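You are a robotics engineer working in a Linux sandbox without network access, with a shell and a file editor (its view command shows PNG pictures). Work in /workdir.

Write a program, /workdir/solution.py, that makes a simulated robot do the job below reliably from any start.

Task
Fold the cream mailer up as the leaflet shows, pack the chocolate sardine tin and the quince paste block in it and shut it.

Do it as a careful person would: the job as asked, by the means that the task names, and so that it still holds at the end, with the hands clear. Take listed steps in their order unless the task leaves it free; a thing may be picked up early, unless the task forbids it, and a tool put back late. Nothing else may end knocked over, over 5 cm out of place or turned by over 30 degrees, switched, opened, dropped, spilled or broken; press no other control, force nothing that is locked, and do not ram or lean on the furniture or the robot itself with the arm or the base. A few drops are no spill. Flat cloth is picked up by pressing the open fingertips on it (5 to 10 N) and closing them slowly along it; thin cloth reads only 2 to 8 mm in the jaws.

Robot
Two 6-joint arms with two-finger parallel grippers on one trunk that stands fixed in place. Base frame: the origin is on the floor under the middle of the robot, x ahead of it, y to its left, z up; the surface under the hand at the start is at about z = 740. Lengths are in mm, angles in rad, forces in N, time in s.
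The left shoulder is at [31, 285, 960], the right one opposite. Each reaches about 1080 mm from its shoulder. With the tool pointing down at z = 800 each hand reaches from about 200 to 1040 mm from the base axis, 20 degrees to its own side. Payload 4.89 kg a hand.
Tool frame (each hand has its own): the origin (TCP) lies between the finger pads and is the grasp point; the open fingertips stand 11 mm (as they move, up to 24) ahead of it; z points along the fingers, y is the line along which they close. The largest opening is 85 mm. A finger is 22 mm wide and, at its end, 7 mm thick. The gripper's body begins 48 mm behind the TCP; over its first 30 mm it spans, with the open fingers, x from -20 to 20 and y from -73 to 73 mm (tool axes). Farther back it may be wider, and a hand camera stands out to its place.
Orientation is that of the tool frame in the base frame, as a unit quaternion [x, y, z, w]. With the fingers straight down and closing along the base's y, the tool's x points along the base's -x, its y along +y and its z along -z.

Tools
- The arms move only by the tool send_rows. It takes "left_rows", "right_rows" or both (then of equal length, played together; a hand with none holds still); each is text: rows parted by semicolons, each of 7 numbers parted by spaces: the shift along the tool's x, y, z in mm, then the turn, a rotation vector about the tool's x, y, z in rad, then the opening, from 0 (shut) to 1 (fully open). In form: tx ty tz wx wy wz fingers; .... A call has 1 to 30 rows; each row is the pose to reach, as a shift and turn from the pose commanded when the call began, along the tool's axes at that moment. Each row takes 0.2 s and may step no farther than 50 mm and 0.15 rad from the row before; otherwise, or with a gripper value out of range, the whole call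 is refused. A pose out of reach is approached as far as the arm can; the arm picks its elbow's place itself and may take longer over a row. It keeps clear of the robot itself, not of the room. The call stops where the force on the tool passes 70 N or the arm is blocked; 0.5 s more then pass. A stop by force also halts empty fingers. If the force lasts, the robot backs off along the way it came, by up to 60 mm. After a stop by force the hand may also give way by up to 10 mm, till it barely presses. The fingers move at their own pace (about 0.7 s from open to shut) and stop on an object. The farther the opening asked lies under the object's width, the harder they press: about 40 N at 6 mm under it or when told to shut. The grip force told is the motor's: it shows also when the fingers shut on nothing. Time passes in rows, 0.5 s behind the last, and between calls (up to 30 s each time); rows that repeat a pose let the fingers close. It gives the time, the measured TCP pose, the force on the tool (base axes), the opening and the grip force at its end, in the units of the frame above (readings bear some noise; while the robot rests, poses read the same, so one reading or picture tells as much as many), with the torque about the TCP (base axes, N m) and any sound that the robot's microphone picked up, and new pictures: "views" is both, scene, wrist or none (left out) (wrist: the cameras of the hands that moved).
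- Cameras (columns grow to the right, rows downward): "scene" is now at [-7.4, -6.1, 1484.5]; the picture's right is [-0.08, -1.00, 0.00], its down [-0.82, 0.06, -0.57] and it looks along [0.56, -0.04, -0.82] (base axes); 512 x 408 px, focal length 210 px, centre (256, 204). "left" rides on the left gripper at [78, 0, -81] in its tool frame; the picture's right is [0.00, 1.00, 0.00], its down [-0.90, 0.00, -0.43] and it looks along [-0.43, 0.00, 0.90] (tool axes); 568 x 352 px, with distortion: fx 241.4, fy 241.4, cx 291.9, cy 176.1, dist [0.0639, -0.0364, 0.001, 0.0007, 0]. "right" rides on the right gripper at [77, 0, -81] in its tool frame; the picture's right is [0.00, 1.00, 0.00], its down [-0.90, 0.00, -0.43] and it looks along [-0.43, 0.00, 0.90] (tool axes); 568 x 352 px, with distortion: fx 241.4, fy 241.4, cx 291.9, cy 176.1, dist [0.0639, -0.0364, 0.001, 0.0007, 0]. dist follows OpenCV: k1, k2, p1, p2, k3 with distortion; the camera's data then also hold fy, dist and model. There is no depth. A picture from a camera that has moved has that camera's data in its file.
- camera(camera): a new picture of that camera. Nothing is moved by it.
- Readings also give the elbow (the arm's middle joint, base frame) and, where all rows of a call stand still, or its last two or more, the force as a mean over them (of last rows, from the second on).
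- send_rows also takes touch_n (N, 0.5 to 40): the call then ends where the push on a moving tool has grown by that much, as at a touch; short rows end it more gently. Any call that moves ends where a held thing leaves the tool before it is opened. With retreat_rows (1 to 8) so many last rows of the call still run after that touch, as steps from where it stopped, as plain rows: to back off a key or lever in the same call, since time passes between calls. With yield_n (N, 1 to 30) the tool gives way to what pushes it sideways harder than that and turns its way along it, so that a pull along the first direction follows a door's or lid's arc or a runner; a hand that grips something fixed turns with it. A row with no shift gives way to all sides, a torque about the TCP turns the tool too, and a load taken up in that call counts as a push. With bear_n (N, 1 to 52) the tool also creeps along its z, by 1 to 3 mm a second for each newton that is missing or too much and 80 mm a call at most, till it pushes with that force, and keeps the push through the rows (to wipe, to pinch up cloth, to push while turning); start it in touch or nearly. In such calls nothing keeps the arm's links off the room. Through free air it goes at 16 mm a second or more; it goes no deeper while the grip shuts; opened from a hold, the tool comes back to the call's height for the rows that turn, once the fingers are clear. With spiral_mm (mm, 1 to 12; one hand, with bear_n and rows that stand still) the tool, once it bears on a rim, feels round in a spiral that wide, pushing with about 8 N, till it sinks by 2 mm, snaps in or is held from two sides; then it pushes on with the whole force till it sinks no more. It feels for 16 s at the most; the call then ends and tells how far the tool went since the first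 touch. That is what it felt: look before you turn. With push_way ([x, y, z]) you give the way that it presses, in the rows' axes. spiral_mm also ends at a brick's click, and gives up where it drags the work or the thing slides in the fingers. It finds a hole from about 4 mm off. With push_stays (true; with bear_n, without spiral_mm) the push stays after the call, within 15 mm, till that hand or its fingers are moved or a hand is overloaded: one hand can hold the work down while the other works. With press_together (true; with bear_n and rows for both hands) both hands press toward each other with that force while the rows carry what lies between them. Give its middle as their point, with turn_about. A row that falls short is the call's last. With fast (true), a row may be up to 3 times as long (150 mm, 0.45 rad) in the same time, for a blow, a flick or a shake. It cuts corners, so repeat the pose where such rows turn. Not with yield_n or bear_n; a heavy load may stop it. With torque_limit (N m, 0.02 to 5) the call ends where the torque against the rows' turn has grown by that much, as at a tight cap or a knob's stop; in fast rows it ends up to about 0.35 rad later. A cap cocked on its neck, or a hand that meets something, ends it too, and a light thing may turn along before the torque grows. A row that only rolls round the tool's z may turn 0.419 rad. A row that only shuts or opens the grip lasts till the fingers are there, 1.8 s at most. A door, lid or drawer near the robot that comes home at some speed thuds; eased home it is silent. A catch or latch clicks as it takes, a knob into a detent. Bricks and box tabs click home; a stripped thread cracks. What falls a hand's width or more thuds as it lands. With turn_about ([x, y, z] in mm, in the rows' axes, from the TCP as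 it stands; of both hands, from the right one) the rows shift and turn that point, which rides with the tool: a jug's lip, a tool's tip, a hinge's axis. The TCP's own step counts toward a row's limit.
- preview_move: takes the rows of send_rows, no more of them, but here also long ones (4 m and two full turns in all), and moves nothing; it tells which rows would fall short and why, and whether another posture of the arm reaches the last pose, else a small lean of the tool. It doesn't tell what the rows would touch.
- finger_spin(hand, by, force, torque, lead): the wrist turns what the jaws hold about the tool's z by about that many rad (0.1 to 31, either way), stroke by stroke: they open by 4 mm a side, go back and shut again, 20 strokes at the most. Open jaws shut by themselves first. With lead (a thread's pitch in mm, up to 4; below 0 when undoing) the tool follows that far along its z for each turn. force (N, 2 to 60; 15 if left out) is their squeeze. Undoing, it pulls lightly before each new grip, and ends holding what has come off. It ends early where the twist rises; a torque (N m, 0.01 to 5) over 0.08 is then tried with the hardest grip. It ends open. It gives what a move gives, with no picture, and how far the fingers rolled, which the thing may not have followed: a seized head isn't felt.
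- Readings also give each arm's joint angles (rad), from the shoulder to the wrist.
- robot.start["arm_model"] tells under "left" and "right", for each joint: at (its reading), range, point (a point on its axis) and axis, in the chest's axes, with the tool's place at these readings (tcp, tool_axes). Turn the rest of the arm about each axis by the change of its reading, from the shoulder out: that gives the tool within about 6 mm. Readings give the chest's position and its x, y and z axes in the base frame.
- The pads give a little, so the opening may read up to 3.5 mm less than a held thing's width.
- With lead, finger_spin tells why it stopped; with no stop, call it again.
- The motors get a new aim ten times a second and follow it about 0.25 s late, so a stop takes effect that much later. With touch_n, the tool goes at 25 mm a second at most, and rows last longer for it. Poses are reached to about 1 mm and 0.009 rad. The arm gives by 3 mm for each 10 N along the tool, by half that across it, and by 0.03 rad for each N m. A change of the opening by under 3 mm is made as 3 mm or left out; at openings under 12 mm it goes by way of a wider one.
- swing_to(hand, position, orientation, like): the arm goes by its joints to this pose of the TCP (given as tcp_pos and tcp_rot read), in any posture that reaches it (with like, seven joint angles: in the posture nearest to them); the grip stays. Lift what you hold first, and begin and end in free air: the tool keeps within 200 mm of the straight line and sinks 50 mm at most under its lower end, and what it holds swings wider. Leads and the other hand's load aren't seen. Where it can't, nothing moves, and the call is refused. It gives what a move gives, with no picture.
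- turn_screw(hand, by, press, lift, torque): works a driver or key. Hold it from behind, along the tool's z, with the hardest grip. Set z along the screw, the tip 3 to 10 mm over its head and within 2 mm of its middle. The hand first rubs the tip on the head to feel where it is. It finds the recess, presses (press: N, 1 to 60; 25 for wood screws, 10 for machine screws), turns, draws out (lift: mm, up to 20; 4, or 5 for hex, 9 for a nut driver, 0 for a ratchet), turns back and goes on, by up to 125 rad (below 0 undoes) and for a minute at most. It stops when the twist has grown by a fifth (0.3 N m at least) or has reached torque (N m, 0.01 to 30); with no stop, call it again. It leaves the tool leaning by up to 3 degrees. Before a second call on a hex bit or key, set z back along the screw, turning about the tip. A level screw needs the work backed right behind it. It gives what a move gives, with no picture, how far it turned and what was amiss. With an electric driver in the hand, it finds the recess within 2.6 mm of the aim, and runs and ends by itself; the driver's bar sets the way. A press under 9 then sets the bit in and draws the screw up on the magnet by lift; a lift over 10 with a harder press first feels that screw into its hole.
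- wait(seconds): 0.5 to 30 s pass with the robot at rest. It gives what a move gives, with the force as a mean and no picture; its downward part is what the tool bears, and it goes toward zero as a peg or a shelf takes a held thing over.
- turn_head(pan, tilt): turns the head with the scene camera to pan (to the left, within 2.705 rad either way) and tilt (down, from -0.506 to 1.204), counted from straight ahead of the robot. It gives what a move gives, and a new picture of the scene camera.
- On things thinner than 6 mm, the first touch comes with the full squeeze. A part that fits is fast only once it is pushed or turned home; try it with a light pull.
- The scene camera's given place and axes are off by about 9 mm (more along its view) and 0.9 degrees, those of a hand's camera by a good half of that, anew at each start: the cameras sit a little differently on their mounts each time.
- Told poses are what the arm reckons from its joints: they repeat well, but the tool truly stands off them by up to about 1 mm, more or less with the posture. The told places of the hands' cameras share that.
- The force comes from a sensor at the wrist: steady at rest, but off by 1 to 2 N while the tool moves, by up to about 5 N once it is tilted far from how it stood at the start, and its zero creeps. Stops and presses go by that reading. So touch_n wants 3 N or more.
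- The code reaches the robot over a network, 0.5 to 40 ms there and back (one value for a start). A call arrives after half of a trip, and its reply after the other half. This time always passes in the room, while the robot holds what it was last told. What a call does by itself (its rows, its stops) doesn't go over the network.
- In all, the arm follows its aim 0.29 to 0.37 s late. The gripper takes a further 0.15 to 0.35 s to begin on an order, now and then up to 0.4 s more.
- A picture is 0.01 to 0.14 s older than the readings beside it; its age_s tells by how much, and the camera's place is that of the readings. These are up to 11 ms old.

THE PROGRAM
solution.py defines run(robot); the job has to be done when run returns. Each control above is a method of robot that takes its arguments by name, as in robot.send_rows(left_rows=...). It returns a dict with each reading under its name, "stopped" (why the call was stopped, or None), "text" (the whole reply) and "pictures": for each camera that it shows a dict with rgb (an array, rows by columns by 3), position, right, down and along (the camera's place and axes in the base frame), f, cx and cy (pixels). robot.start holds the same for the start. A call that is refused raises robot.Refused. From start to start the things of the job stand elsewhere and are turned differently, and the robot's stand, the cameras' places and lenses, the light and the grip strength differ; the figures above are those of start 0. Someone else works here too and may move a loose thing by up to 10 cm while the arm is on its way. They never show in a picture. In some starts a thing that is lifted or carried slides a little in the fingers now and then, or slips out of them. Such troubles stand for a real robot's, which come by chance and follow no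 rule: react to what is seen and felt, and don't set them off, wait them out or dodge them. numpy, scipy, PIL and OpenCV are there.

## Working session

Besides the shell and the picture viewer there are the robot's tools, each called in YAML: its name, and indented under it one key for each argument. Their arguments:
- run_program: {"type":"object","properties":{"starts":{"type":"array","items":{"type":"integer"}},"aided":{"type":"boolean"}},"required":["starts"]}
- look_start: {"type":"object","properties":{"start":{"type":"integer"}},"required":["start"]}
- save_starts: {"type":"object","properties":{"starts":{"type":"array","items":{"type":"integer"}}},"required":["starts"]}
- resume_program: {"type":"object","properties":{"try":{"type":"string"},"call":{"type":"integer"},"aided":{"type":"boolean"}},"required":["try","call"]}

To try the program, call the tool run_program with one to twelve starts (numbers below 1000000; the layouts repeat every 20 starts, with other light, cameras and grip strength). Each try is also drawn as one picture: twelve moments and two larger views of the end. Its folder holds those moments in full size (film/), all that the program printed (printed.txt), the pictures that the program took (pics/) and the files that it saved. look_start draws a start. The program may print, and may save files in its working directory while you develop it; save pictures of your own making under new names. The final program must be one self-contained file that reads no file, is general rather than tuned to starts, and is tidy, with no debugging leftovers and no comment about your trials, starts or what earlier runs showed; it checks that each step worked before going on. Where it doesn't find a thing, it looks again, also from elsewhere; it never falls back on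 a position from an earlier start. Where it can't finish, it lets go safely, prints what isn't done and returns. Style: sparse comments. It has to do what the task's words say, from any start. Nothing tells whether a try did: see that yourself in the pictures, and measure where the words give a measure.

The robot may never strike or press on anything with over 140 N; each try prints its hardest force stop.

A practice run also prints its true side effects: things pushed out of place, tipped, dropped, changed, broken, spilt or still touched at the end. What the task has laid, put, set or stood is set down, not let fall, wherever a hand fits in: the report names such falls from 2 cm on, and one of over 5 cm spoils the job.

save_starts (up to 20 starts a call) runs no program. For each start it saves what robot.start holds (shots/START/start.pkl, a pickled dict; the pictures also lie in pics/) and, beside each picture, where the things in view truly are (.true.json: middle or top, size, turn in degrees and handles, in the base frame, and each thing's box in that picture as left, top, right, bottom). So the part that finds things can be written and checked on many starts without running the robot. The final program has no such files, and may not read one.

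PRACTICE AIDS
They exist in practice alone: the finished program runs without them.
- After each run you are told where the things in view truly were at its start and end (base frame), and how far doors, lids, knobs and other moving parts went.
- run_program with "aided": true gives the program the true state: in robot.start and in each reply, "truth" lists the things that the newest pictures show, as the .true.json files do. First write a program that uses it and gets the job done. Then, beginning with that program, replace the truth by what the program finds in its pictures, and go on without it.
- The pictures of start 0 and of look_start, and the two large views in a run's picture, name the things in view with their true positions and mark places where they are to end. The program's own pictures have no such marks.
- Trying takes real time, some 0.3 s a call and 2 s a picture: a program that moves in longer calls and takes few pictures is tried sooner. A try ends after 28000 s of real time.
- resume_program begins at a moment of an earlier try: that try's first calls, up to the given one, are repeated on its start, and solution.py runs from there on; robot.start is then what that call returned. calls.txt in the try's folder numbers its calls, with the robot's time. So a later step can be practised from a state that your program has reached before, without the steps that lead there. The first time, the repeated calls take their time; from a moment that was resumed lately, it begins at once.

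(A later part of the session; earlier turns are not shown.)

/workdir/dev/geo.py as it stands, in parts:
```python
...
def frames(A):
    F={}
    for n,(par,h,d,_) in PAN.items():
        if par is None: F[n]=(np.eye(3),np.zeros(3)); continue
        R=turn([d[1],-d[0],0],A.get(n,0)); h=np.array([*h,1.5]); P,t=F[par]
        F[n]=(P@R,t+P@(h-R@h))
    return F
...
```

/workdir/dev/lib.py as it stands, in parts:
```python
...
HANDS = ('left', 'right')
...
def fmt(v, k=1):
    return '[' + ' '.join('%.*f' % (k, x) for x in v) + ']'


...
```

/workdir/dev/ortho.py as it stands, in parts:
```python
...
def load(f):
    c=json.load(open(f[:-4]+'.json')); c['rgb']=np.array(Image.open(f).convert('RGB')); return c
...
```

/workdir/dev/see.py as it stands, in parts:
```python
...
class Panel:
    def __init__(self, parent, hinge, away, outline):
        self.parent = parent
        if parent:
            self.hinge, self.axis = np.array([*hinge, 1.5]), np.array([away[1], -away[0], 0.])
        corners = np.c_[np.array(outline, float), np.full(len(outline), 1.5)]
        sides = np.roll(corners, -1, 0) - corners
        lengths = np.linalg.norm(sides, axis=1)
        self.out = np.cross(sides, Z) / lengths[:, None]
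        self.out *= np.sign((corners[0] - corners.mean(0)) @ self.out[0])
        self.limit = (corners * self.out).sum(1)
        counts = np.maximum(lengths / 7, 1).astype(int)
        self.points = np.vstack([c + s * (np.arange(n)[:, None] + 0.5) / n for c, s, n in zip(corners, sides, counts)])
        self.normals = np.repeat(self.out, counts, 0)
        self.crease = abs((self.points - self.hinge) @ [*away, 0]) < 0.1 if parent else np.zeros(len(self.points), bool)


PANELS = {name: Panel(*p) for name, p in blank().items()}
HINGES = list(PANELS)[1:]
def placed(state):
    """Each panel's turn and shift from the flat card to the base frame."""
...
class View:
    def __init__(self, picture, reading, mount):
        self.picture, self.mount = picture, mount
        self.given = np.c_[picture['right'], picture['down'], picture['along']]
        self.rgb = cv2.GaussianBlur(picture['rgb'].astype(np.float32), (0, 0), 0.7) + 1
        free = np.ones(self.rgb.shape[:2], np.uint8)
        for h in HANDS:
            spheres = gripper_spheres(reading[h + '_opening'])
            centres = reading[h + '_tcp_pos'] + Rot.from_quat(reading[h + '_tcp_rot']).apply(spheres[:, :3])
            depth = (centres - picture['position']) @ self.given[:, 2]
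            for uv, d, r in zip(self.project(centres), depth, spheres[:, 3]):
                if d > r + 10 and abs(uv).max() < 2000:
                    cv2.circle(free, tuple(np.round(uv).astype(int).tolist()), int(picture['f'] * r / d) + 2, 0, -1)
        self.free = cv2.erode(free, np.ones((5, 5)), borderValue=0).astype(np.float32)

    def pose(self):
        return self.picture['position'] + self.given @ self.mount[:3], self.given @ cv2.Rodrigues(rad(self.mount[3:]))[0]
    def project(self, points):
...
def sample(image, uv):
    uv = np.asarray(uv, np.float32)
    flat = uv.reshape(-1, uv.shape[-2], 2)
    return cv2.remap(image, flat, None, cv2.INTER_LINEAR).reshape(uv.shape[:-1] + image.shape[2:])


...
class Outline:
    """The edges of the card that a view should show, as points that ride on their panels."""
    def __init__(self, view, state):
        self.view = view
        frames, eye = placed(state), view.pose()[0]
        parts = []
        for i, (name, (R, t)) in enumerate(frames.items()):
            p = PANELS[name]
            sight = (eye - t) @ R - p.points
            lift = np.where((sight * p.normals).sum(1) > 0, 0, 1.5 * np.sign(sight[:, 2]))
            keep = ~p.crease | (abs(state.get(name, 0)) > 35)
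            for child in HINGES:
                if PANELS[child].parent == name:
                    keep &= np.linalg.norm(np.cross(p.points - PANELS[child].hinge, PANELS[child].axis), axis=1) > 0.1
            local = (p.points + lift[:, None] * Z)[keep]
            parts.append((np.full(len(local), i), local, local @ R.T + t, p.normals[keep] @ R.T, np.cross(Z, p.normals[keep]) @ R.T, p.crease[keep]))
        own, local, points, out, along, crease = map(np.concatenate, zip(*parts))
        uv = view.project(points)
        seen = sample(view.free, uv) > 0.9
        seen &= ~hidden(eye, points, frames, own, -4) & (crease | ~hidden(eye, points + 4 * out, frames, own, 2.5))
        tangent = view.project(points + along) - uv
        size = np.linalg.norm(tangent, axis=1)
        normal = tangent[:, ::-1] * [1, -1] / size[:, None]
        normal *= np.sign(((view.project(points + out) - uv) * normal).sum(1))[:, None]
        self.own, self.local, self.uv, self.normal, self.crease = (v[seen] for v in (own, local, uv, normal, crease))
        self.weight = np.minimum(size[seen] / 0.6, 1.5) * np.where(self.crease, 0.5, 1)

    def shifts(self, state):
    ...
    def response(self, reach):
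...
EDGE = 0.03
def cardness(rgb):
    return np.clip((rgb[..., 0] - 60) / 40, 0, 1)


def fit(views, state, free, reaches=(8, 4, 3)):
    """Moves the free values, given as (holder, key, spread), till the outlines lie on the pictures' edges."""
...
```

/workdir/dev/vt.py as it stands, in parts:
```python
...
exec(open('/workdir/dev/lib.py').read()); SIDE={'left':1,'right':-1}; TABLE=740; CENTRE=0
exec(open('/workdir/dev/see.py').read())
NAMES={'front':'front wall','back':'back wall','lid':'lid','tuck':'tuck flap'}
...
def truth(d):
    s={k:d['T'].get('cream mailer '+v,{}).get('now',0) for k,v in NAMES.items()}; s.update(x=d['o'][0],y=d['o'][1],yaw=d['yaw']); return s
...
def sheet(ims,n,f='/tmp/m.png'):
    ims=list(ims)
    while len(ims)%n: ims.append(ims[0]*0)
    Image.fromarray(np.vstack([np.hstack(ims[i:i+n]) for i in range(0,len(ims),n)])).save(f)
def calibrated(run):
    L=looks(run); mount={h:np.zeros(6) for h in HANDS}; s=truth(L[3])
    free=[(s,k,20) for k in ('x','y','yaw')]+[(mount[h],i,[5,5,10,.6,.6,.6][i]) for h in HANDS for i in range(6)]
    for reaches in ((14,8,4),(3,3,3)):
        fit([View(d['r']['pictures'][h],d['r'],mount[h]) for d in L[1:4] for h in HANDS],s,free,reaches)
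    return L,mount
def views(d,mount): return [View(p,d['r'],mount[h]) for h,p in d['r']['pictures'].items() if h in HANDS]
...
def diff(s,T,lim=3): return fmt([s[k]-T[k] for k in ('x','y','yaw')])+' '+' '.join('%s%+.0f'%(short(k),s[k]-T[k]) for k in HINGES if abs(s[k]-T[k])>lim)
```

View /tmp/m.png

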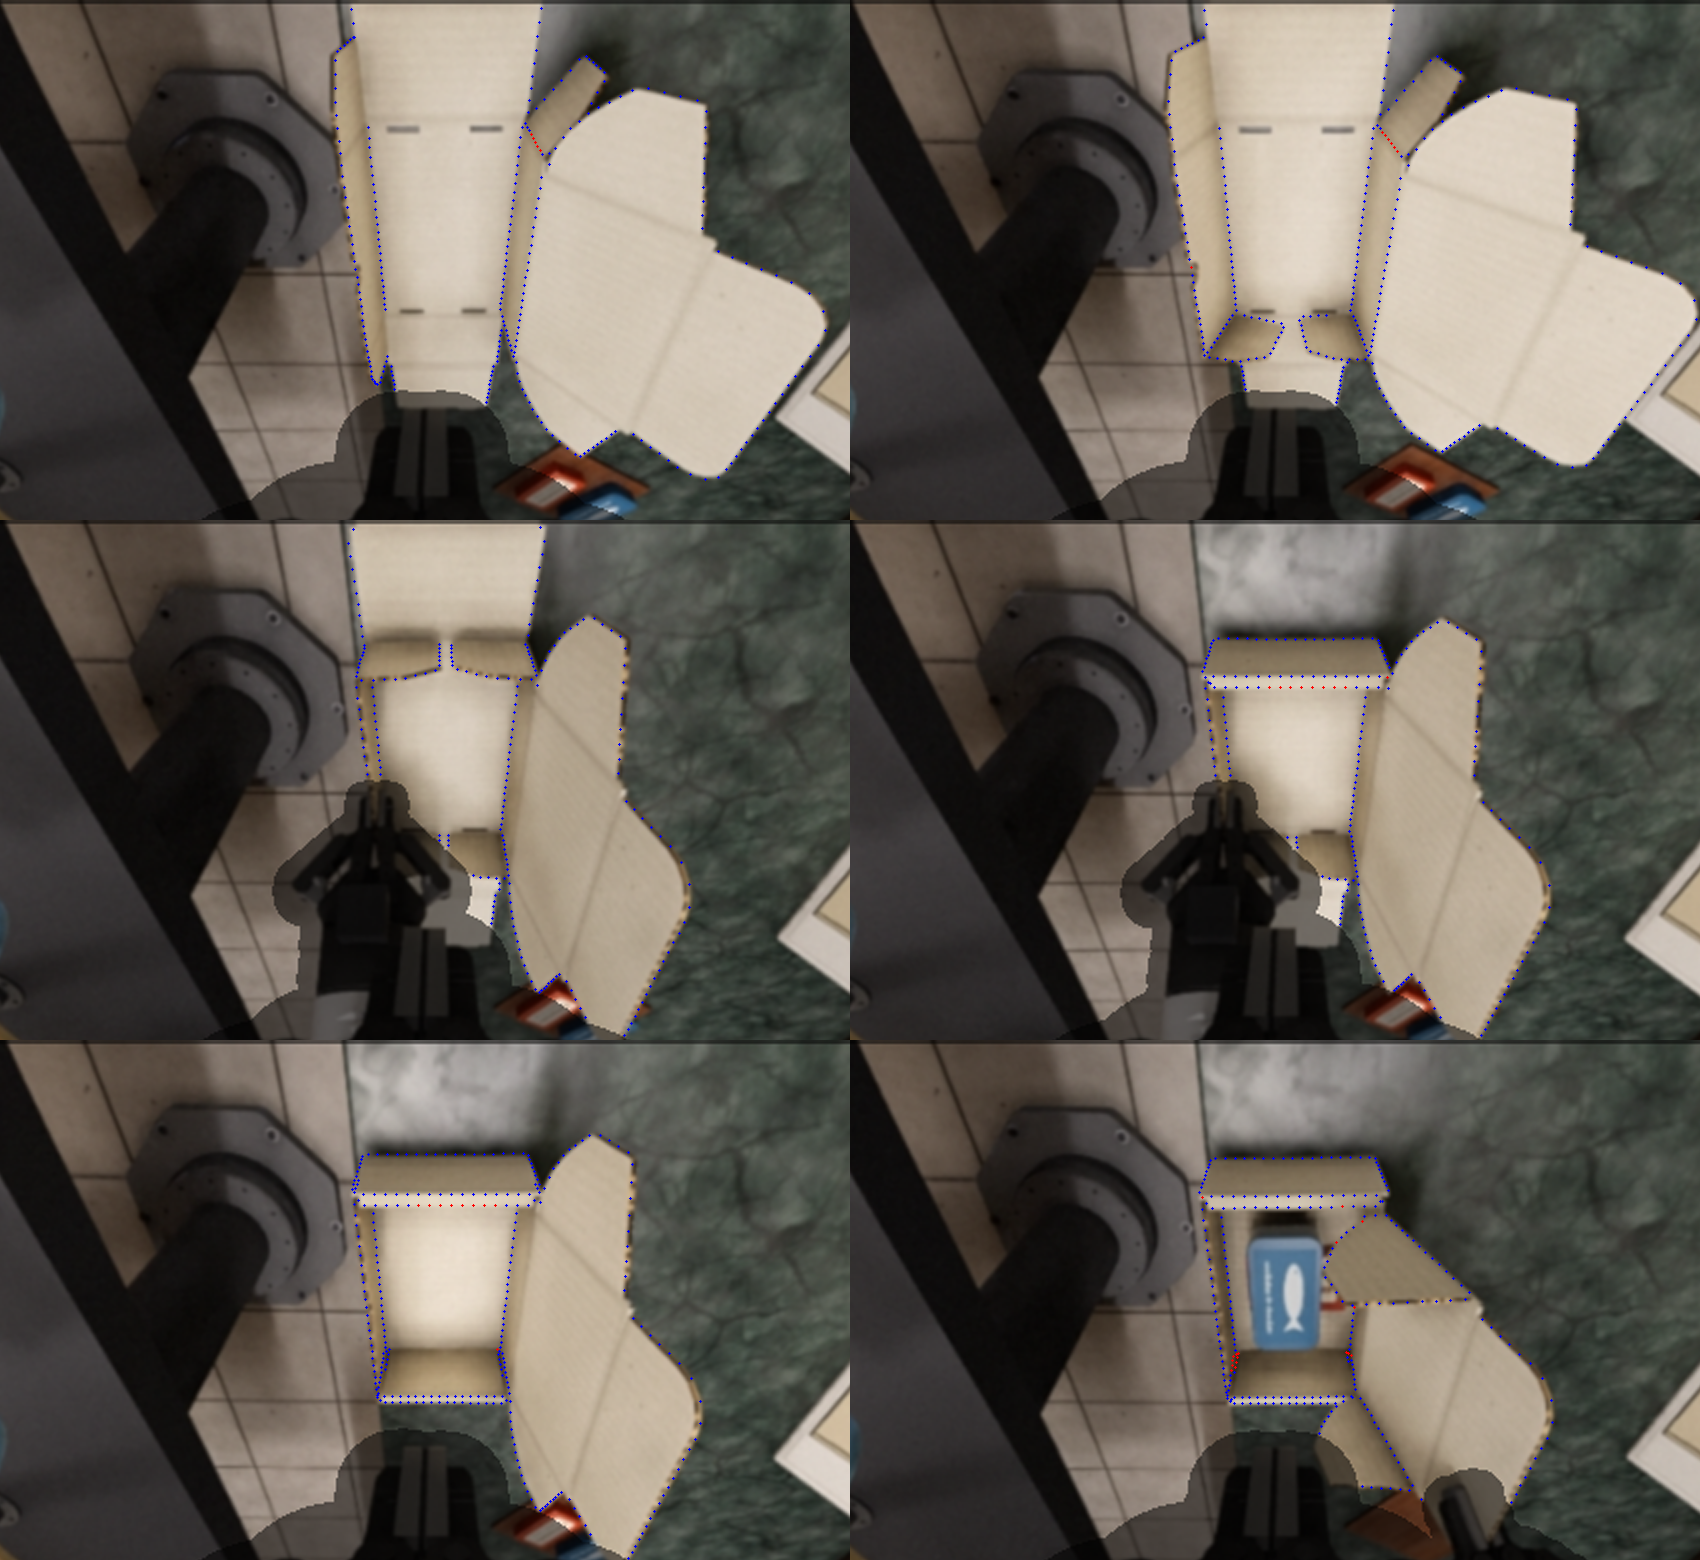

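```bash
cd /workdir && python3 - <<'E'
s=open('dev/see.py').read()
s=s.replace("""        self.own, self.local, self.uv, self.normal, self.crease = (v[seen] for v in (own, local, uv, normal, crease))
""","""        self.own, self.local, self.points, self.out, self.uv, self.normal, self.crease = (v[seen] for v in (own, local, points, out, uv, normal, crease))
        self.faces = np.vstack([PANELS[name].face @ R.T + t for name, (R, t) in frames.items()])
""")
s=s.replace("""        self.normals = np.repeat""","""        grid = np.mgrid[-130:310:14, -234:240:14, 1.5:2].reshape(3, -1).T
        self.face = grid[(grid @ self.out.T < self.limit - 3).all(1)]
        self.normals = np.repeat""")
s=s.replace("""        self.free = cv2.erode(free, np.ones((5, 5)), borderValue=0).astype(np.float32)
""","""        self.free = cv2.erode(free, np.ones((5, 5)), borderValue=0).astype(np.float32)
        self.card = cardness(self.rgb)
""")
s+='''

def score(views, state):
    total = 0
    for view in views:
        o = Outline(view, state)
        r = (o.response(2) * [0.4, 0.85, 1, 0.85, 0.4]).max(1)
        uv = view.project(o.faces)
        total += o.weight @ (r ** 2 / (r ** 2 + (1.5 * EDGE) ** 2) - 0.35) - sample(view.free, uv) @ (1 - sample(view.card, uv))
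    return total


def search(views, state, reach, swing, step=12):
    """The likeliest few places for the card near the given one, by its brightness against the table."""
    shifts = np.mgrid[-reach:reach + 1:step, -reach:reach + 1:step, 0:1].reshape(3, -1).T
    yaws = state['yaw'] + np.arange(-swing, swing + 1, 4)
    total = np.zeros((len(yaws), len(shifts)))
    for view in views:
        light = cv2.GaussianBlur(np.log(view.rgb[..., 0] + 25), (0, 0), 1.5)
        for i, yaw in enumerate(yaws):
            o = Outline(view, {**state, 'yaw': yaw})
            inner, outer = (view.project(shifts[:, None] + (o.points + d * o.out)[::3]) for d in (-9, 9))
            total[i] += (np.clip(sample(light, inner) - sample(light, outer), -0.5, 0.5) * sample(view.free, inner) * sample(view.free, outer)).sum(1)
    found = []
    for _ in range(4):
        i, j = np.unravel_index(total.argmax(), total.shape)
        found.append({**state, 'x': state['x'] + shifts[j, 0], 'y': state['y'] + shifts[j, 1], 'yaw': yaws[i]})
        total[np.ix_(abs(yaws - yaws[i]) < 9, np.linalg.norm(shifts - shifts[j], axis=1) < 20)] = -np.inf
    return found


def adjust(views, state, reaches, spread=3):
    return fit(views, state, [(state, k, 8) for k in PLACE] + [(state, k, spread) for k in HINGES], reaches)


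def settle(views, state, loose):
    state = dict(state)
    adjust(views, state, (10, 6), 1)
    for span, step in ((200, 4), (12, 3)):
        for name in loose:
            angles = state[name] + np.arange(-span, span + 1, step)
            state[name] = max(angles[(angles > -65) & (angles < 135)], key=lambda a: score(views, {**state, name: a}) - 0.03 * abs(a - state[name]))
        match = adjust(views, state, (6, 4, 3))
    return score(views, state), match, state


PLACE = ('x', 'y', 'yaw')
'''
open('dev/see.py','w').write(s)
E
cat > /tmp/a.py <<'E'
exec(open('/workdir/dev/vt.py').read())
import json
for k in range(20):
    r=pickle.load(open('shots/%d/start.pkl'%k,'rb')); m=[t for t in json.load(open('shots/%d/pics/000_scene.true.json'%k))['things'] if t['name']=='cream mailer'][0]
    t0=time.time(); V=[View(r['pictures']['scene'],r,np.zeros(6))]
    s0={**dict.fromkeys(HINGES,0),'x':500,'y':100,'yaw':0}
    C=search(V,s0,300,72,15); t1=time.time()
    out=[]
    for s in C:
        q=fit(V,s,[(s,k,20) for k in PLACE],(6,4,3)); out.append((score(V,s),q,s))
    out.sort(key=lambda o:-o[0]); sc,q,s=out[0]
    print(k,'%.1fs'%(t1-t0),fmt([o[0] for o in out],0),'q%.2f'%q,fmt([s['x']-m['centre'][0],s['y']-m['centre'][1],s['yaw']-m['yaw']-90]))
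E
python3 /tmp/a.py
```

```text
0 0.6s [55 55 55 55] q0.78 [-19.7 -2.2 0.5]
1 0.6s [49 49 49 49] q0.76 [-11.1 -1.3 0.7]
2 0.5s [60 60 60 60] q0.76 [6.7 -3.0 0.0]
3 0.5s [61 61 61 13] q0.72 [5.3 -2.5 -0.2]
4 0.5s [70 70 70 70] q0.75 [3.8 -5.9 0.0]
5 0.6s [69 69 69 69] q0.58 [-0.1 -17.5 -1.0]
6 0.6s [45 45 45 45] q0.50 [0.2 -0.9 0.2]
7 0.6s [49 49 49 49] q0.70 [4.9 -1.9 -0.4]
8 0.6s [52 52 52 52] q0.78 [6.7 -8.1 0.3]
9 0.6s [56 56 56 56] q0.78 [-1.5 -3.8 -0.4]
10 0.5s [59 59 59 59] q0.58 [-23.1 -16.2 -0.4]
11 0.5s [50 50 50 50] q0.78 [3.8 -27.5 -0.5]
12 0.5s [57 57 57 57] q0.78 [-9.5 -18.0 -0.1]
13 0.5s [59 59 59 59] q0.78 [-13.1 5.3 -0.3]
14 0.5s [61 61 61 61] q0.77 [22.6 -10.0 -0.3]
15 0.6s [52 52 52 52] q0.77 [6.4 4.9 -0.1]
16 0.5s [58 58 58 38] q0.67 [-19.3 -11.4 -0.0]
17 0.5s [54 54 54 54] q0.72 [3.7 7.5 -0.5]
18 0.5s [61 61 61 61] q0.76 [-19.2 4.8 -0.4]
19 0.5s [48 48 48 48] q0.68 [4.9 -3.4 0.1]
```

```bash
cd /workdir && cat > /tmp/b.py <<'E'
exec(open('/workdir/dev/vt.py').read())
rng=np.random.default_rng(0)
side=lambda h:[h+' outer',h+' top',h+' inner']
LOOSE={'square':[],'front':['front'],'back':['back','lid','left back ear','right back ear'],'rightears':['front','back','lid','right front ear','right back ear'],'leftears':['back','lid','left front ear','left back ear'],'raised':['back','lid'],'leftside':side('left'),'rightside':side('right'),'box':['lid'],'packed':['lid'],'rightwing':['lid','right wing'],'wings':['lid','left wing'],'tuck':['lid','tuck'],'lowered':['lid','tuck'],'shut':['lid','tuck']}
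for run in ('044_start12','045_start11','045_start13'):
    L,mount=calibrated(run); print(run); prev=truth(L[3])
    for d in L[4:]:
        if d['tag'] not in LOOSE: continue
        V=views(d,mount); T=truth(d); loose=LOOSE[d['tag']]
        a={**prev,**{k:T[k] for k in PLACE}}; a['x']+=5; a['y']-=5; a['yaw']+=2
        e={**a,**{k:T[k]+rng.uniform(-15,15) for k in loose}}
        t0=time.time(); txt=''
        for g in (a,e):
            sc,q,s=settle(V,g,loose); txt+=' | %.0f q%.2f %s'%(sc,q,diff(s,T,4))
        print('  %-9s'%d['tag'],txt,'%.1fs'%(time.time()-t0))
        prev=T
E
python3 /tmp/b.py
```

```text
044_start12
  square     | 224 q0.75 [-0.9 -0.8 0.1]  | 224 q0.75 [-0.9 -0.8 0.1]  0.3s
  front      | 236 q0.71 [-0.3 -0.6 -0.1] front-141 rfe-6 | 228 q0.76 [-1.4 -0.8 0.0]  1.1s
  back       | 116 q0.55 [-1.4 -0.2 0.0] back+14 lid+156 lbe+38 rbe+39 | 265 q0.74 [-1.0 -0.7 -0.0]  3.5s
  rightears  | 230 q0.68 [-0.4 -0.3 -0.0] front+28 rfe-92 | 267 q0.73 [-0.8 -0.5 0.1]  4.4s
  leftears   | 125 q0.75 [-0.7 -1.1 0.0]  | 125 q0.75 [-0.7 -1.1 0.0]  1.7s
  raised     | 22 q0.51 [0.3 -0.9 0.3] back+35 lid+122 lo-4 ro-8 | 100 q0.75 [-0.9 -0.9 -0.3]  0.9s
  leftside   | 100 q0.65 [-0.8 -1.3 -0.0] lfe-4 lbe-6 lo-5 lt-98 li-94 | 104 q0.72 [-0.4 -1.3 -0.1] lbe-5 lt+10 1.4s
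  rightside  | 88 q0.70 [-1.2 -0.1 0.1] rt+33 ri-55 | 95 q0.72 [-1.1 -0.0 0.1]  1.4s
  box        | 221 q0.71 [-0.4 -1.2 0.3]  | 218 q0.71 [-0.4 -1.0 0.3]  1.2s
  packed     | 156 q0.71 [-0.5 -0.9 0.3]  | 156 q0.71 [-0.5 -1.0 0.3]  1.2s
  rightwing  | 138 q0.69 [-1.2 -0.5 -0.3]  | 138 q0.69 [-1.2 -0.5 -0.3]  2.0s
  wings      | 47 q0.72 [-0.8 -1.4 -0.1]  | 47 q0.72 [-0.8 -1.4 -0.1]  1.1s
  tuck       | 1 q0.58 [-1.9 -0.4 0.6] lid+10 tuck-42 | 41 q0.66 [-1.6 -0.4 0.4]  1.0s
  lowered    | 33 q0.58 [-1.4 -0.6 0.3]  | 33 q0.58 [-1.3 -0.7 0.2] tuck-4 1.0s
  shut       | 176 q0.73 [-0.6 -1.0 0.0] tuck-10 rt-5 ri+5 | 164 q0.73 [-0.6 -1.1 0.0] tuck-13 rt-5 ri+5 2.1s
045_start11
  square     | 212 q0.77 [0.9 0.7 0.3]  | 212 q0.77 [0.9 0.7 0.3]  0.3s
  front      | 219 q0.72 [2.0 -0.1 0.5] front+16 | 210 q0.76 [0.9 -0.1 0.5]  1.1s
  back       | 111 q0.67 [1.0 0.7 0.3] back+15 lid+35 tuck+5 lbe+37 rbe+39 | 254 q0.76 [1.1 0.9 0.2]  3.5s
  rightears  | 262 q0.73 [1.0 0.6 0.4]  | 262 q0.73 [1.0 0.6 0.4]  4.4s
  leftears   | 115 q0.75 [0.9 -0.3 0.2]  | 115 q0.76 [0.9 -0.2 0.2]  1.7s
  raised     | 96 q0.73 [0.8 -0.9 0.3] ro-5 | 96 q0.72 [0.6 -0.3 0.2] ro-5 0.9s
  leftside   | 96 q0.70 [0.4 -0.4 -0.0] lfe-5 lbe-5 lo-7 lt-96 li-94 | 96 q0.74 [0.6 -0.7 -0.0] lt-4 li+12 1.3s
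  rightside  | 56 q0.55 [-0.9 1.7 0.2] ro+33 rt-66 ri-92 | 43 q0.65 [0.6 1.7 0.2] ri-8 1.4s
  box        | 167 q0.67 [1.1 1.2 0.2]  | 168 q0.67 [1.1 1.2 0.2]  1.2s
  packed     | 146 q0.68 [0.8 1.1 0.1]  | 146 q0.68 [0.8 1.1 0.1]  1.2s
  rightwing  | 128 q0.68 [0.8 1.1 0.1]  | 128 q0.68 [0.8 1.2 0.1]  2.0s
  wings      | 51 q0.71 [0.8 -0.6 0.1]  | 51 q0.71 [0.8 -0.6 0.1]  1.0s
  tuck       | -54 q0.52 [-0.0 7.2 0.6] lid+14 tuck-37 lo+6 rw-11 ro-6 | -28 q0.60 [0.3 1.1 0.7]  1.0s
  lowered    | -9 q0.59 [2.1 0.4 0.2]  | -9 q0.59 [2.1 0.4 0.2]  1.0s
  shut       | 142 q0.72 [1.1 0.3 0.5] tuck-10 | 119 q0.72 [1.0 0.3 0.4] tuck-7 2.1s
045_start13
  square     | 223 q0.77 [-0.2 -0.8 0.2]  | 223 q0.77 [-0.2 -0.8 0.2]  0.3s
  front      | 224 q0.77 [0.3 -0.5 -0.0]  | 225 q0.77 [0.3 -0.6 -0.0]  1.1s
  back       | 115 q0.54 [-0.3 0.1 -0.2] back+15 lid+157 lbe+38 rbe+38 | 263 q0.75 [0.1 -0.5 -0.2]  3.5s
  rightears  | 230 q0.68 [0.0 -0.5 -0.1] front+27 rfe-91 | 272 q0.74 [-0.3 -0.6 -0.1]  4.3s
  leftears   | 112 q0.75 [0.2 -0.6 0.2]  | 112 q0.75 [0.2 -0.5 0.2]  1.7s
  raised     | 80 q0.73 [0.6 -1.4 0.1] lid-5 ro-8 | 79 q0.74 [-0.2 -0.6 -0.2] ro-7 0.9s
  leftside   | 55 q0.56 [2.0 -0.4 -0.4] lo+37 lt-94 li-68 | 89 q0.69 [0.7 -0.9 -0.0] lt-9 1.4s
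```

```bash
cd /workdir && python3 - <<'E'
s=open('dev/see.py').read()
s=s.replace("""        self.weight = np.minimum(size[seen] / 0.6, 1.5) * np.where(self.crease, 0.5, 1)
""","""        apart = self.uv[:, None] - self.uv
        across = (apart * self.normal).sum(2)
        beside = np.sqrt(np.maximum((apart ** 2).sum(2) - across ** 2, 0))
        crowd = (np.maximum(1 - beside / (7 * size[seen]), 0) * np.clip(2.5 - abs(across) / 2, 0, 1) * (self.normal @ self.normal.T) ** 2).sum(1)
        self.weight = np.minimum(size[seen] / 0.6, 1.5) * np.where(self.crease, 0.5, 1) / crowd
""")
s=s.replace("""    for span, step in ((200, 4), (12, 3)):
        for name in loose:
            angles = state[name] + np.arange(-span, span + 1, step)
            state[name] = max(angles[(angles > -65) & (angles < 135)], key=lambda a: score(views, {**state, name: a}) - 0.03 * abs(a - state[name]))
""","""    for span, step in ((40, 4), (12, 3)):
        for name in loose:
            angles = state[name] + np.arange(-span, span + 1, step)
            state[name] = max(angles, key=lambda a: score(views, {**state, name: a}) - 0.1 * abs(a - state[name]))
""")
open('dev/see.py','w').write(s)
E
cat > /tmp/b.py <<'E'
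exec(open('/workdir/dev/vt.py').read())
rng=np.random.default_rng(0)
side=lambda h:[h+' outer',h+' top',h+' inner']
LOOSE={'square':[],'front':['front'],'back':['back','lid','left back ear','right back ear'],'rightears':['front','back','lid','right front ear','right back ear'],'leftears':['back','lid','left front ear','left back ear'],'raised':['back','lid'],'leftside':side('left'),'rightside':side('right'),'box':['lid'],'packed':['lid'],'rightwing':['lid','right wing'],'wings':['lid','left wing'],'tuck':['lid','tuck'],'lowered':['lid','tuck'],'shut':['lid','tuck']}
for run in sys.argv[1:]:
    L,mount=calibrated(run); print(run); P=L[3]
    for d in L[4:]:
        if d['tag'] not in LOOSE: continue
        loose=LOOSE[d['tag']]; prev=truth(P); now=truth(d); txt=''
        for D in (d,P):
            V=[v for v,h in zip(views(D,mount),[h for h in D['r']['pictures'] if h in HANDS]) if h in d['r']['pictures']]; T=truth(D)
            if not V: continue
            a={**prev,**{k:T[k] for k in PLACE}}; a['x']+=5; a['y']-=5; a['yaw']+=2
            e={**a,**{k:now[k]+rng.uniform(-15,15) for k in loose}}
            R=[settle(V,g,loose) for g in ((e,a) if D is d else (a,e))]
            sc,q,s=max(R,key=lambda r:r[0])
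            txt+=' | %.0f vs %.0f q%.2f %s'%(R[0][0],R[1][0],q,diff(s,T,5))
        print('  %-9s'%d['tag'],txt)
        P=d
E
python3 /tmp/b.py 044_start12 > /tmp/o1 & python3 /tmp/b.py 045_start11 045_start13 > /tmp/o2; wait; cat /tmp/o1 /tmp/o2
```

```text
044_start12
  square     | 223 vs 223 q0.75 [-0.9 -0.8 0.1]  | 213 vs 213 q0.76 [-0.3 -0.6 -0.2] 
  front      | 226 vs 230 q0.70 [-0.4 -0.6 -0.1] front-141 | 223 vs 220 q0.75 [-0.9 -0.8 0.1] 
  back       | 257 vs 70 q0.74 [-1.0 -0.7 -0.0]  | 226 vs 61 q0.76 [-1.5 -0.8 0.0] 
  rightears  | 262 vs 208 q0.73 [-0.9 -0.6 0.1]  | 257 vs 226 q0.74 [-1.0 -0.7 -0.0] 
  leftears   | 124 vs 94 q0.76 [-0.7 -1.2 0.0]  | 143 vs 118 q0.74 [-0.8 -1.2 0.0] 
  raised     | 88 vs 99 q0.74 [-0.6 -1.2 -0.3]  | 124 vs 124 q0.76 [-0.7 -1.1 -0.0] 
  leftside   | 93 vs 74 q0.72 [-0.4 -1.2 -0.1]  | 98 vs 87 q0.74 [-1.0 -0.8 -0.4] 
  rightside  | 86 vs 38 q0.72 [-1.1 0.1 0.1] 
  box        | 193 vs 193 q0.71 [-0.4 -0.9 0.3]  | 86 vs 85 q0.72 [-1.1 0.0 0.0] 
  packed     | 133 vs 133 q0.71 [-0.5 -0.9 0.3]  | 194 vs 192 q0.70 [-0.4 -1.3 0.3] 
  rightwing  | 116 vs 89 q0.70 [-1.3 -0.3 -0.2]  | 133 vs 92 q0.72 [-0.5 -0.5 0.3] 
  wings      | 44 vs 27 q0.71 [-0.8 -1.4 -0.0]  | 52 vs 34 q0.72 [-1.1 -1.1 -0.4] 
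  tuck       | 28 vs -15 q0.68 [-1.6 -0.3 0.4] 
  lowered    | 22 vs 22 q0.61 [-1.4 -0.6 0.3]  | 27 vs 27 q0.68 [-1.7 -0.3 0.5] 
  shut       | 110 vs 105 q0.62 [-0.5 -0.8 -0.0] lid+13 lt+6 | 22 vs 5 q0.61 [-1.6 -0.6 0.4] 
045_start11
  square     | 211 vs 211 q0.77 [0.9 0.7 0.3]  | 201 vs 201 q0.77 [2.1 0.4 0.3] 
  front      | 209 vs 211 q0.73 [1.8 -0.0 0.5] front-142 lfe-6 rfe-10 | 211 vs 207 q0.77 [0.9 0.7 0.3] 
  back       | 247 vs 66 q0.76 [1.1 0.9 0.2]  | 209 vs 43 q0.76 [0.9 -0.1 0.5] 
  rightears  | 257 vs 210 q0.73 [1.0 0.6 0.4]  | 247 vs 217 q0.76 [1.1 0.9 0.2] 
  leftears   | 114 vs 83 q0.76 [0.9 -0.2 0.2]  | 131 vs 108 q0.74 [1.0 -0.3 0.5] 
  raised     | 95 vs 93 q0.72 [0.6 -0.0 0.2]  | 114 vs 114 q0.76 [0.9 -0.3 0.2] 
  leftside   | 86 vs 73 q0.74 [0.6 -0.4 -0.0]  | 95 vs 82 q0.71 [0.0 -0.7 0.3] lo+22
  rightside  | 41 vs 37 q0.55 [0.5 1.5 0.3] ro+37
  box        | 146 vs 146 q0.67 [1.1 1.0 0.2]  | 39 vs 39 q0.66 [0.5 1.7 0.2] 
  packed     | 123 vs 123 q0.69 [0.7 1.2 0.1]  | 146 vs 146 q0.67 [1.1 1.0 0.2] 
  rightwing  | 111 vs 69 q0.68 [0.7 1.0 0.1]  | 123 vs 89 q0.69 [0.7 1.2 0.1] 
  wings      | 44 vs 28 q0.72 [0.8 -0.7 0.1]  | 60 vs 43 q0.75 [0.8 -0.4 -0.0] 
  tuck       | -33 vs -74 q0.62 [0.1 1.1 0.7] 
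  lowered    | -1 vs -20 q0.59 [-7.5 0.5 0.2] front+5 back-7 lid+7 | -32 vs -47 q0.62 [0.1 1.2 0.8] 
  shut       | 71 vs 70 q0.60 [0.7 0.6 0.6] tuck-12 lo+6 | -12 vs -10 q0.58 [1.7 0.9 0.2] 
045_start13
  square     | 222 vs 222 q0.77 [-0.2 -0.8 0.2]  | 223 vs 223 q0.77 [0.3 -0.7 -0.1] 
  front      | 222 vs 218 q0.77 [0.3 -0.6 -0.0]  | 222 vs 160 q0.77 [-0.2 -0.8 0.2] 
  back       | 255 vs 59 q0.75 [0.1 -0.5 -0.2]  | 222 vs 226 q0.76 [0.0 -0.5 -0.0] 
  rightears  | 267 vs 217 q0.74 [-0.3 -0.6 -0.1]  | 255 vs 222 q0.75 [0.1 -0.5 -0.2] 
  leftears   | 111 vs 49 q0.75 [0.2 -0.3 0.1]  | 123 vs 99 q0.74 [0.0 -0.9 -0.1] 
  raised     | 79 vs 79 q0.72 [0.7 -1.6 0.1] ro-8 | 111 vs 32 q0.75 [0.1 -0.4 0.1] 
  leftside   | 72 vs 44 q0.71 [0.6 -1.0 0.0] lt-34 li+23 | 79 vs 86 q0.70 [-0.3 -0.9 -0.0] lt+50 li+78
```

```bash
cd /workdir && cat > /tmp/a.py <<'E'
exec(open('/workdir/dev/vt.py').read())
import matplotlib; matplotlib.use('Agg'); import matplotlib.pyplot as plt
def sil(v,s):
    m=np.zeros(v.free.shape,np.uint8)
    for n,(R,t) in placed(s).items(): cv2.fillPoly(m,[np.round(v.project(PANELS[n].points@R.T+t)).astype(np.int32)],1)
    return m
fig,ax=plt.subplots(3,4,figsize=(18,13))
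for i,run in enumerate(('044_start12','045_start11','045_start13')):
    L,mount=calibrated(run)
    for j,h in enumerate(HANDS):
        A,B=[],[]; ref=None
        for d in L[3:]:
            if h not in d['r']['pictures'] or d['tag'] in ('item','near','held','placed','packed','rightwing','wings','tuck','lowered'): continue
            v=View(d['r']['pictures'][h],d['r'],mount[h]); m=sil(v,truth(d)); c=np.log(cv2.GaussianBlur(v.rgb,(0,0),1))
            f=np.dstack([c[...,0]-c[...,1],c[...,1]-c[...,2],np.exp(c[...,1])])
            a=f[(cv2.erode(m,np.ones((7,7)))>0)&(v.free>0)]; b=f[(cv2.dilate(m,np.ones((7,7)))==0)&(cv2.dilate(m,np.ones((121,121)))>0)&(v.free>0)]
            if ref is None: ref=np.median(a,0); print(run,h,ref)
            A.append(a[::23]-ref*[1,1,0]); B.append(b[::23]-ref*[1,1,0])
        A,B=np.vstack(A),np.vstack(B); B=B[B[:,2]>50]
        x=ax[i,2*j]; x.plot(B[:,0],B[:,1],'k.',ms=1); x.plot(A[:,0],A[:,1],'r.',ms=1); x.set_xlim(-.25,.25); x.set_ylim(-.25,.45); x.grid()
        x=ax[i,2*j+1]; x.plot(B[:,2],B[:,1],'k.',ms=1); x.plot(A[:,2],A[:,1],'r.',ms=1); x.set_ylim(-.25,.45); x.grid()
plt.tight_layout(); plt.savefig('/tmp/m.png',dpi=85)
E
python3 /tmp/a.py
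```

```text
Traceback (most recent call last):
  File "/tmp/a.py", line 2, in <module>
    import matplotlib; matplotlib.use('Agg'); import matplotlib.pyplot as plt
    ^^^^^^^^^^^^^^^^^
ModuleNotFoundError: No module named 'matplotlib'
```

View /tmp/m.png

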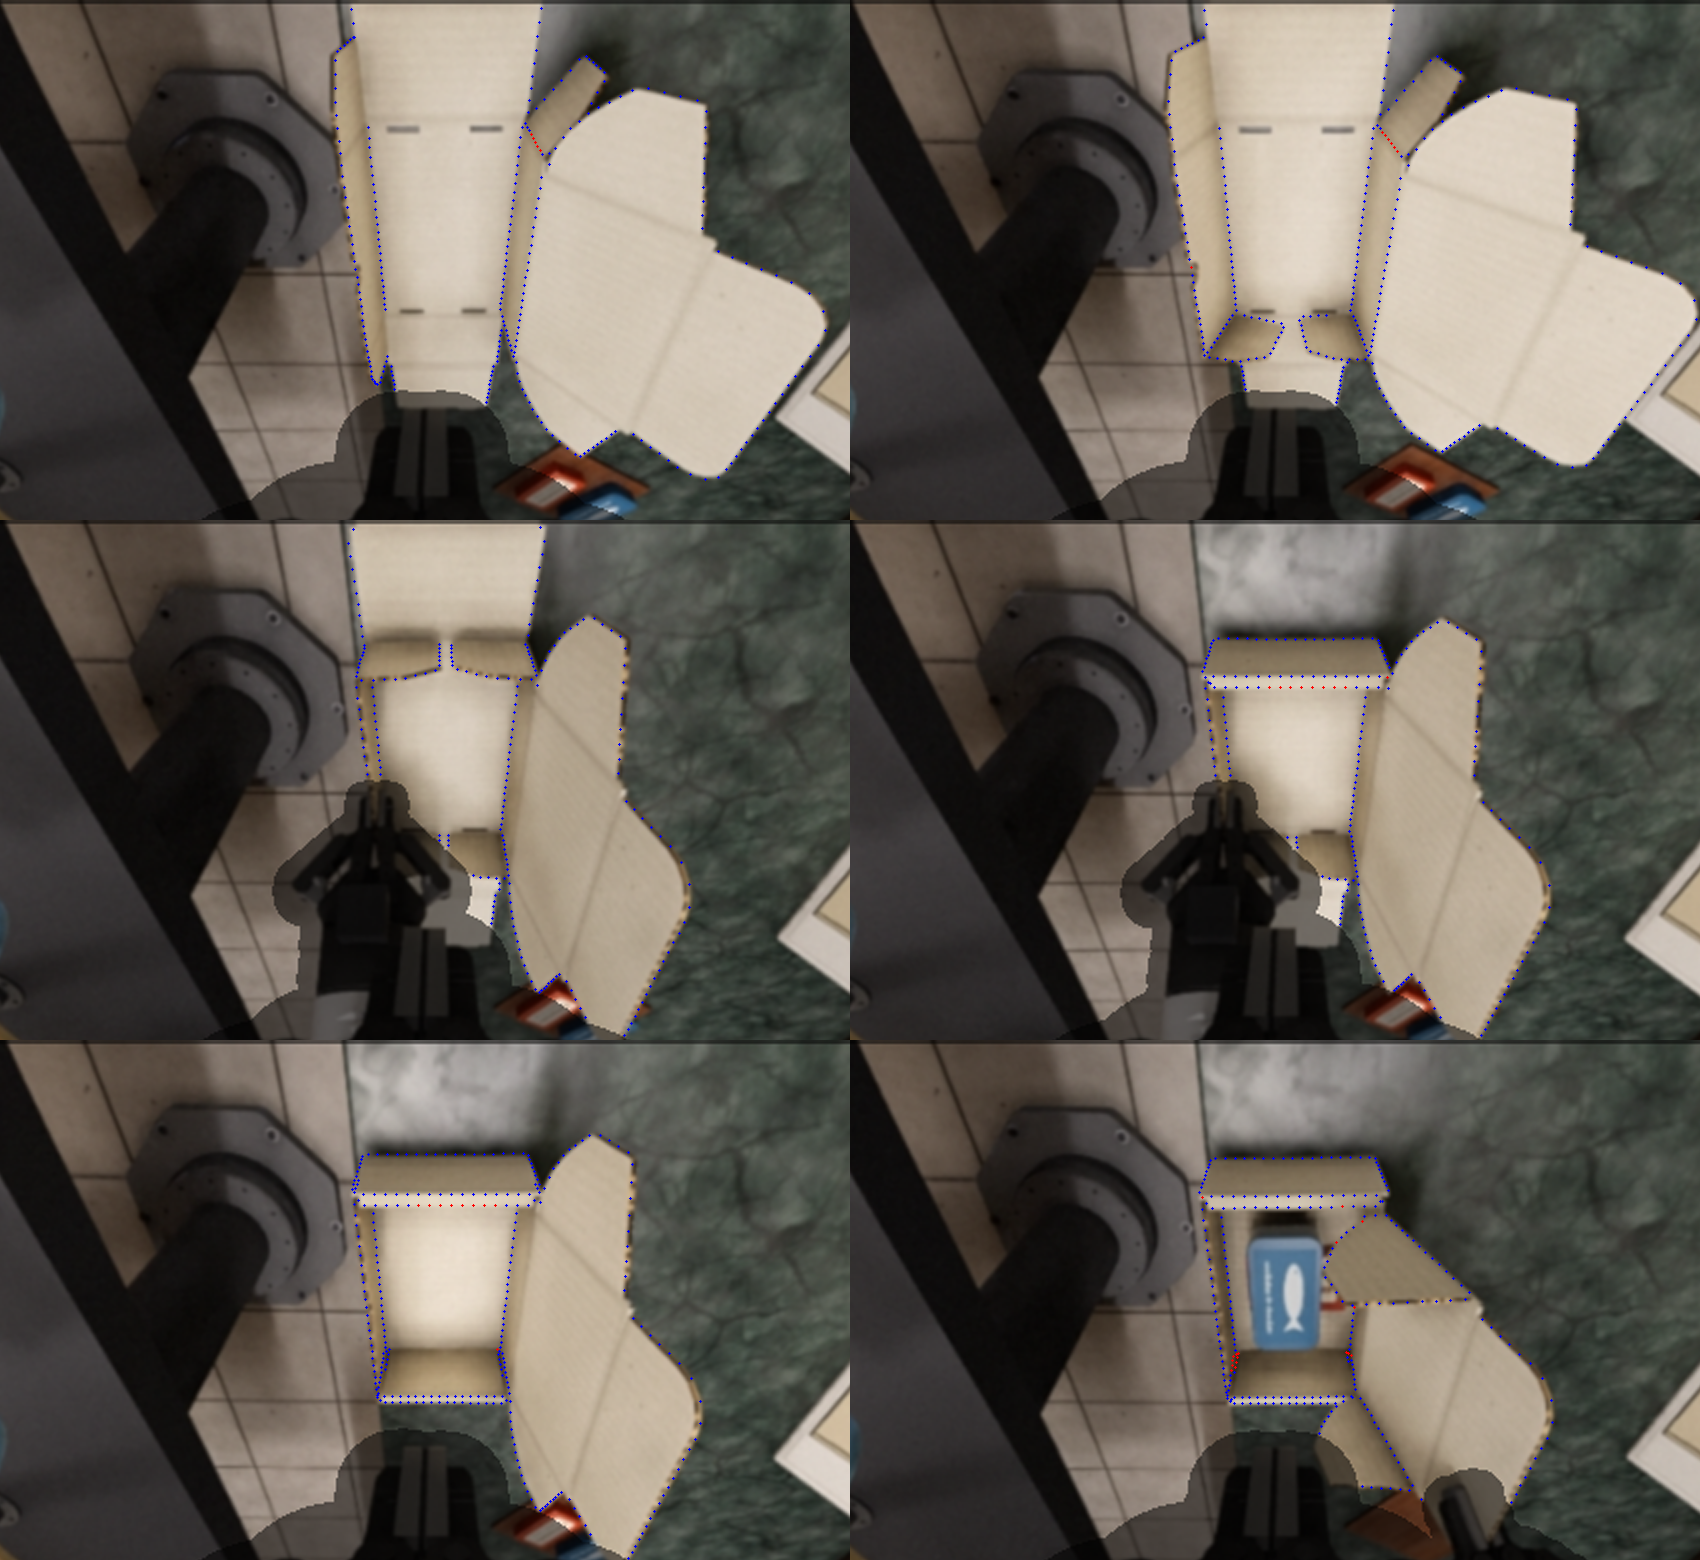

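```bash
cd /workdir && cat > /tmp/a.py <<'E'
exec(open('/workdir/dev/vt.py').read())
def sil(v,s):
    m=np.zeros(v.free.shape,np.uint8)
    for n,(R,t) in placed(s).items(): cv2.fillPoly(m,[np.round(v.project(PANELS[n].points@R.T+t)).astype(np.int32)],1)
    return m
def plot(A,B,xr,yr,xs):
    im=np.full((300,300,3),255,np.uint8)
    for x in xs: im[:,int((x-xr[0])/(xr[1]-xr[0])*299)]=200
    for y in np.arange(-.2,.41,.1): im[299-int((y-yr[0])/(yr[1]-yr[0])*299)]=200 if abs(y)>.01 else (0,0,255)
    for P,c in ((B,[0,1,2]),(A,[1,2])):
        H=np.histogram2d(P[:,1],P[:,0],300,[yr,xr])[0][::-1]
        im[...,c]=(im[...,c]*0.6**H[...,None]).astype(np.uint8)
    im[0]=0; im[:,0]=0
    return im
ims=[]
for i,run in enumerate(('044_start12','045_start11','045_start13')):
    L,mount=calibrated(run)
    for j,h in enumerate(HANDS):
        A,B=[],[]; ref=None
        for d in L[3:]:
            if h not in d['r']['pictures'] or d['tag'] in ('item','near','held','placed','packed','rightwing','wings','tuck','lowered'): continue
            v=View(d['r']['pictures'][h],d['r'],mount[h]); m=sil(v,truth(d)); c=np.log(cv2.GaussianBlur(v.rgb,(0,0),1))
            f=np.dstack([c[...,0]-c[...,1],c[...,1]-c[...,2],np.exp(c[...,1])])
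            a=f[(cv2.erode(m,np.ones((7,7)))>0)&(v.free>0)]; b=f[(cv2.dilate(m,np.ones((7,7)))==0)&(cv2.dilate(m,np.ones((121,121)))>0)&(v.free>0)]
            if ref is None: ref=np.median(a,0); print(run,h,ref)
            A.append(a[::7]-ref*[1,1,0]); B.append(b[::7]-ref*[1,1,0])
        A,B=np.vstack(A),np.vstack(B); B=B[B[:,2]>50]
        ims+=[plot(A[:,:2],B[:,:2],(-.25,.25),(-.25,.45),(-.2,-.1,0,.1,.2)),plot(A[:,[2,1]],B[:,[2,1]],(0,255),(-.25,.45),(50,100,150,200))]
sheet(ims,4)
E
python3 /tmp/a.py
```

```text
044_start12 left [2.4851084e-02 9.9447012e-02 2.1584720e+02]
044_start12 right [4.0864944e-02 8.4729195e-02 2.1430968e+02]
045_start11 left [5.6144953e-02 7.9863548e-02 1.9473169e+02]
045_start11 right [2.4451971e-02 8.2712889e-02 2.1992236e+02]
045_start13 left [2.9772758e-02 6.0245514e-02 1.8508525e+02]
045_start13 right [2.6198387e-02 8.3199978e-02 1.9182361e+02]
```

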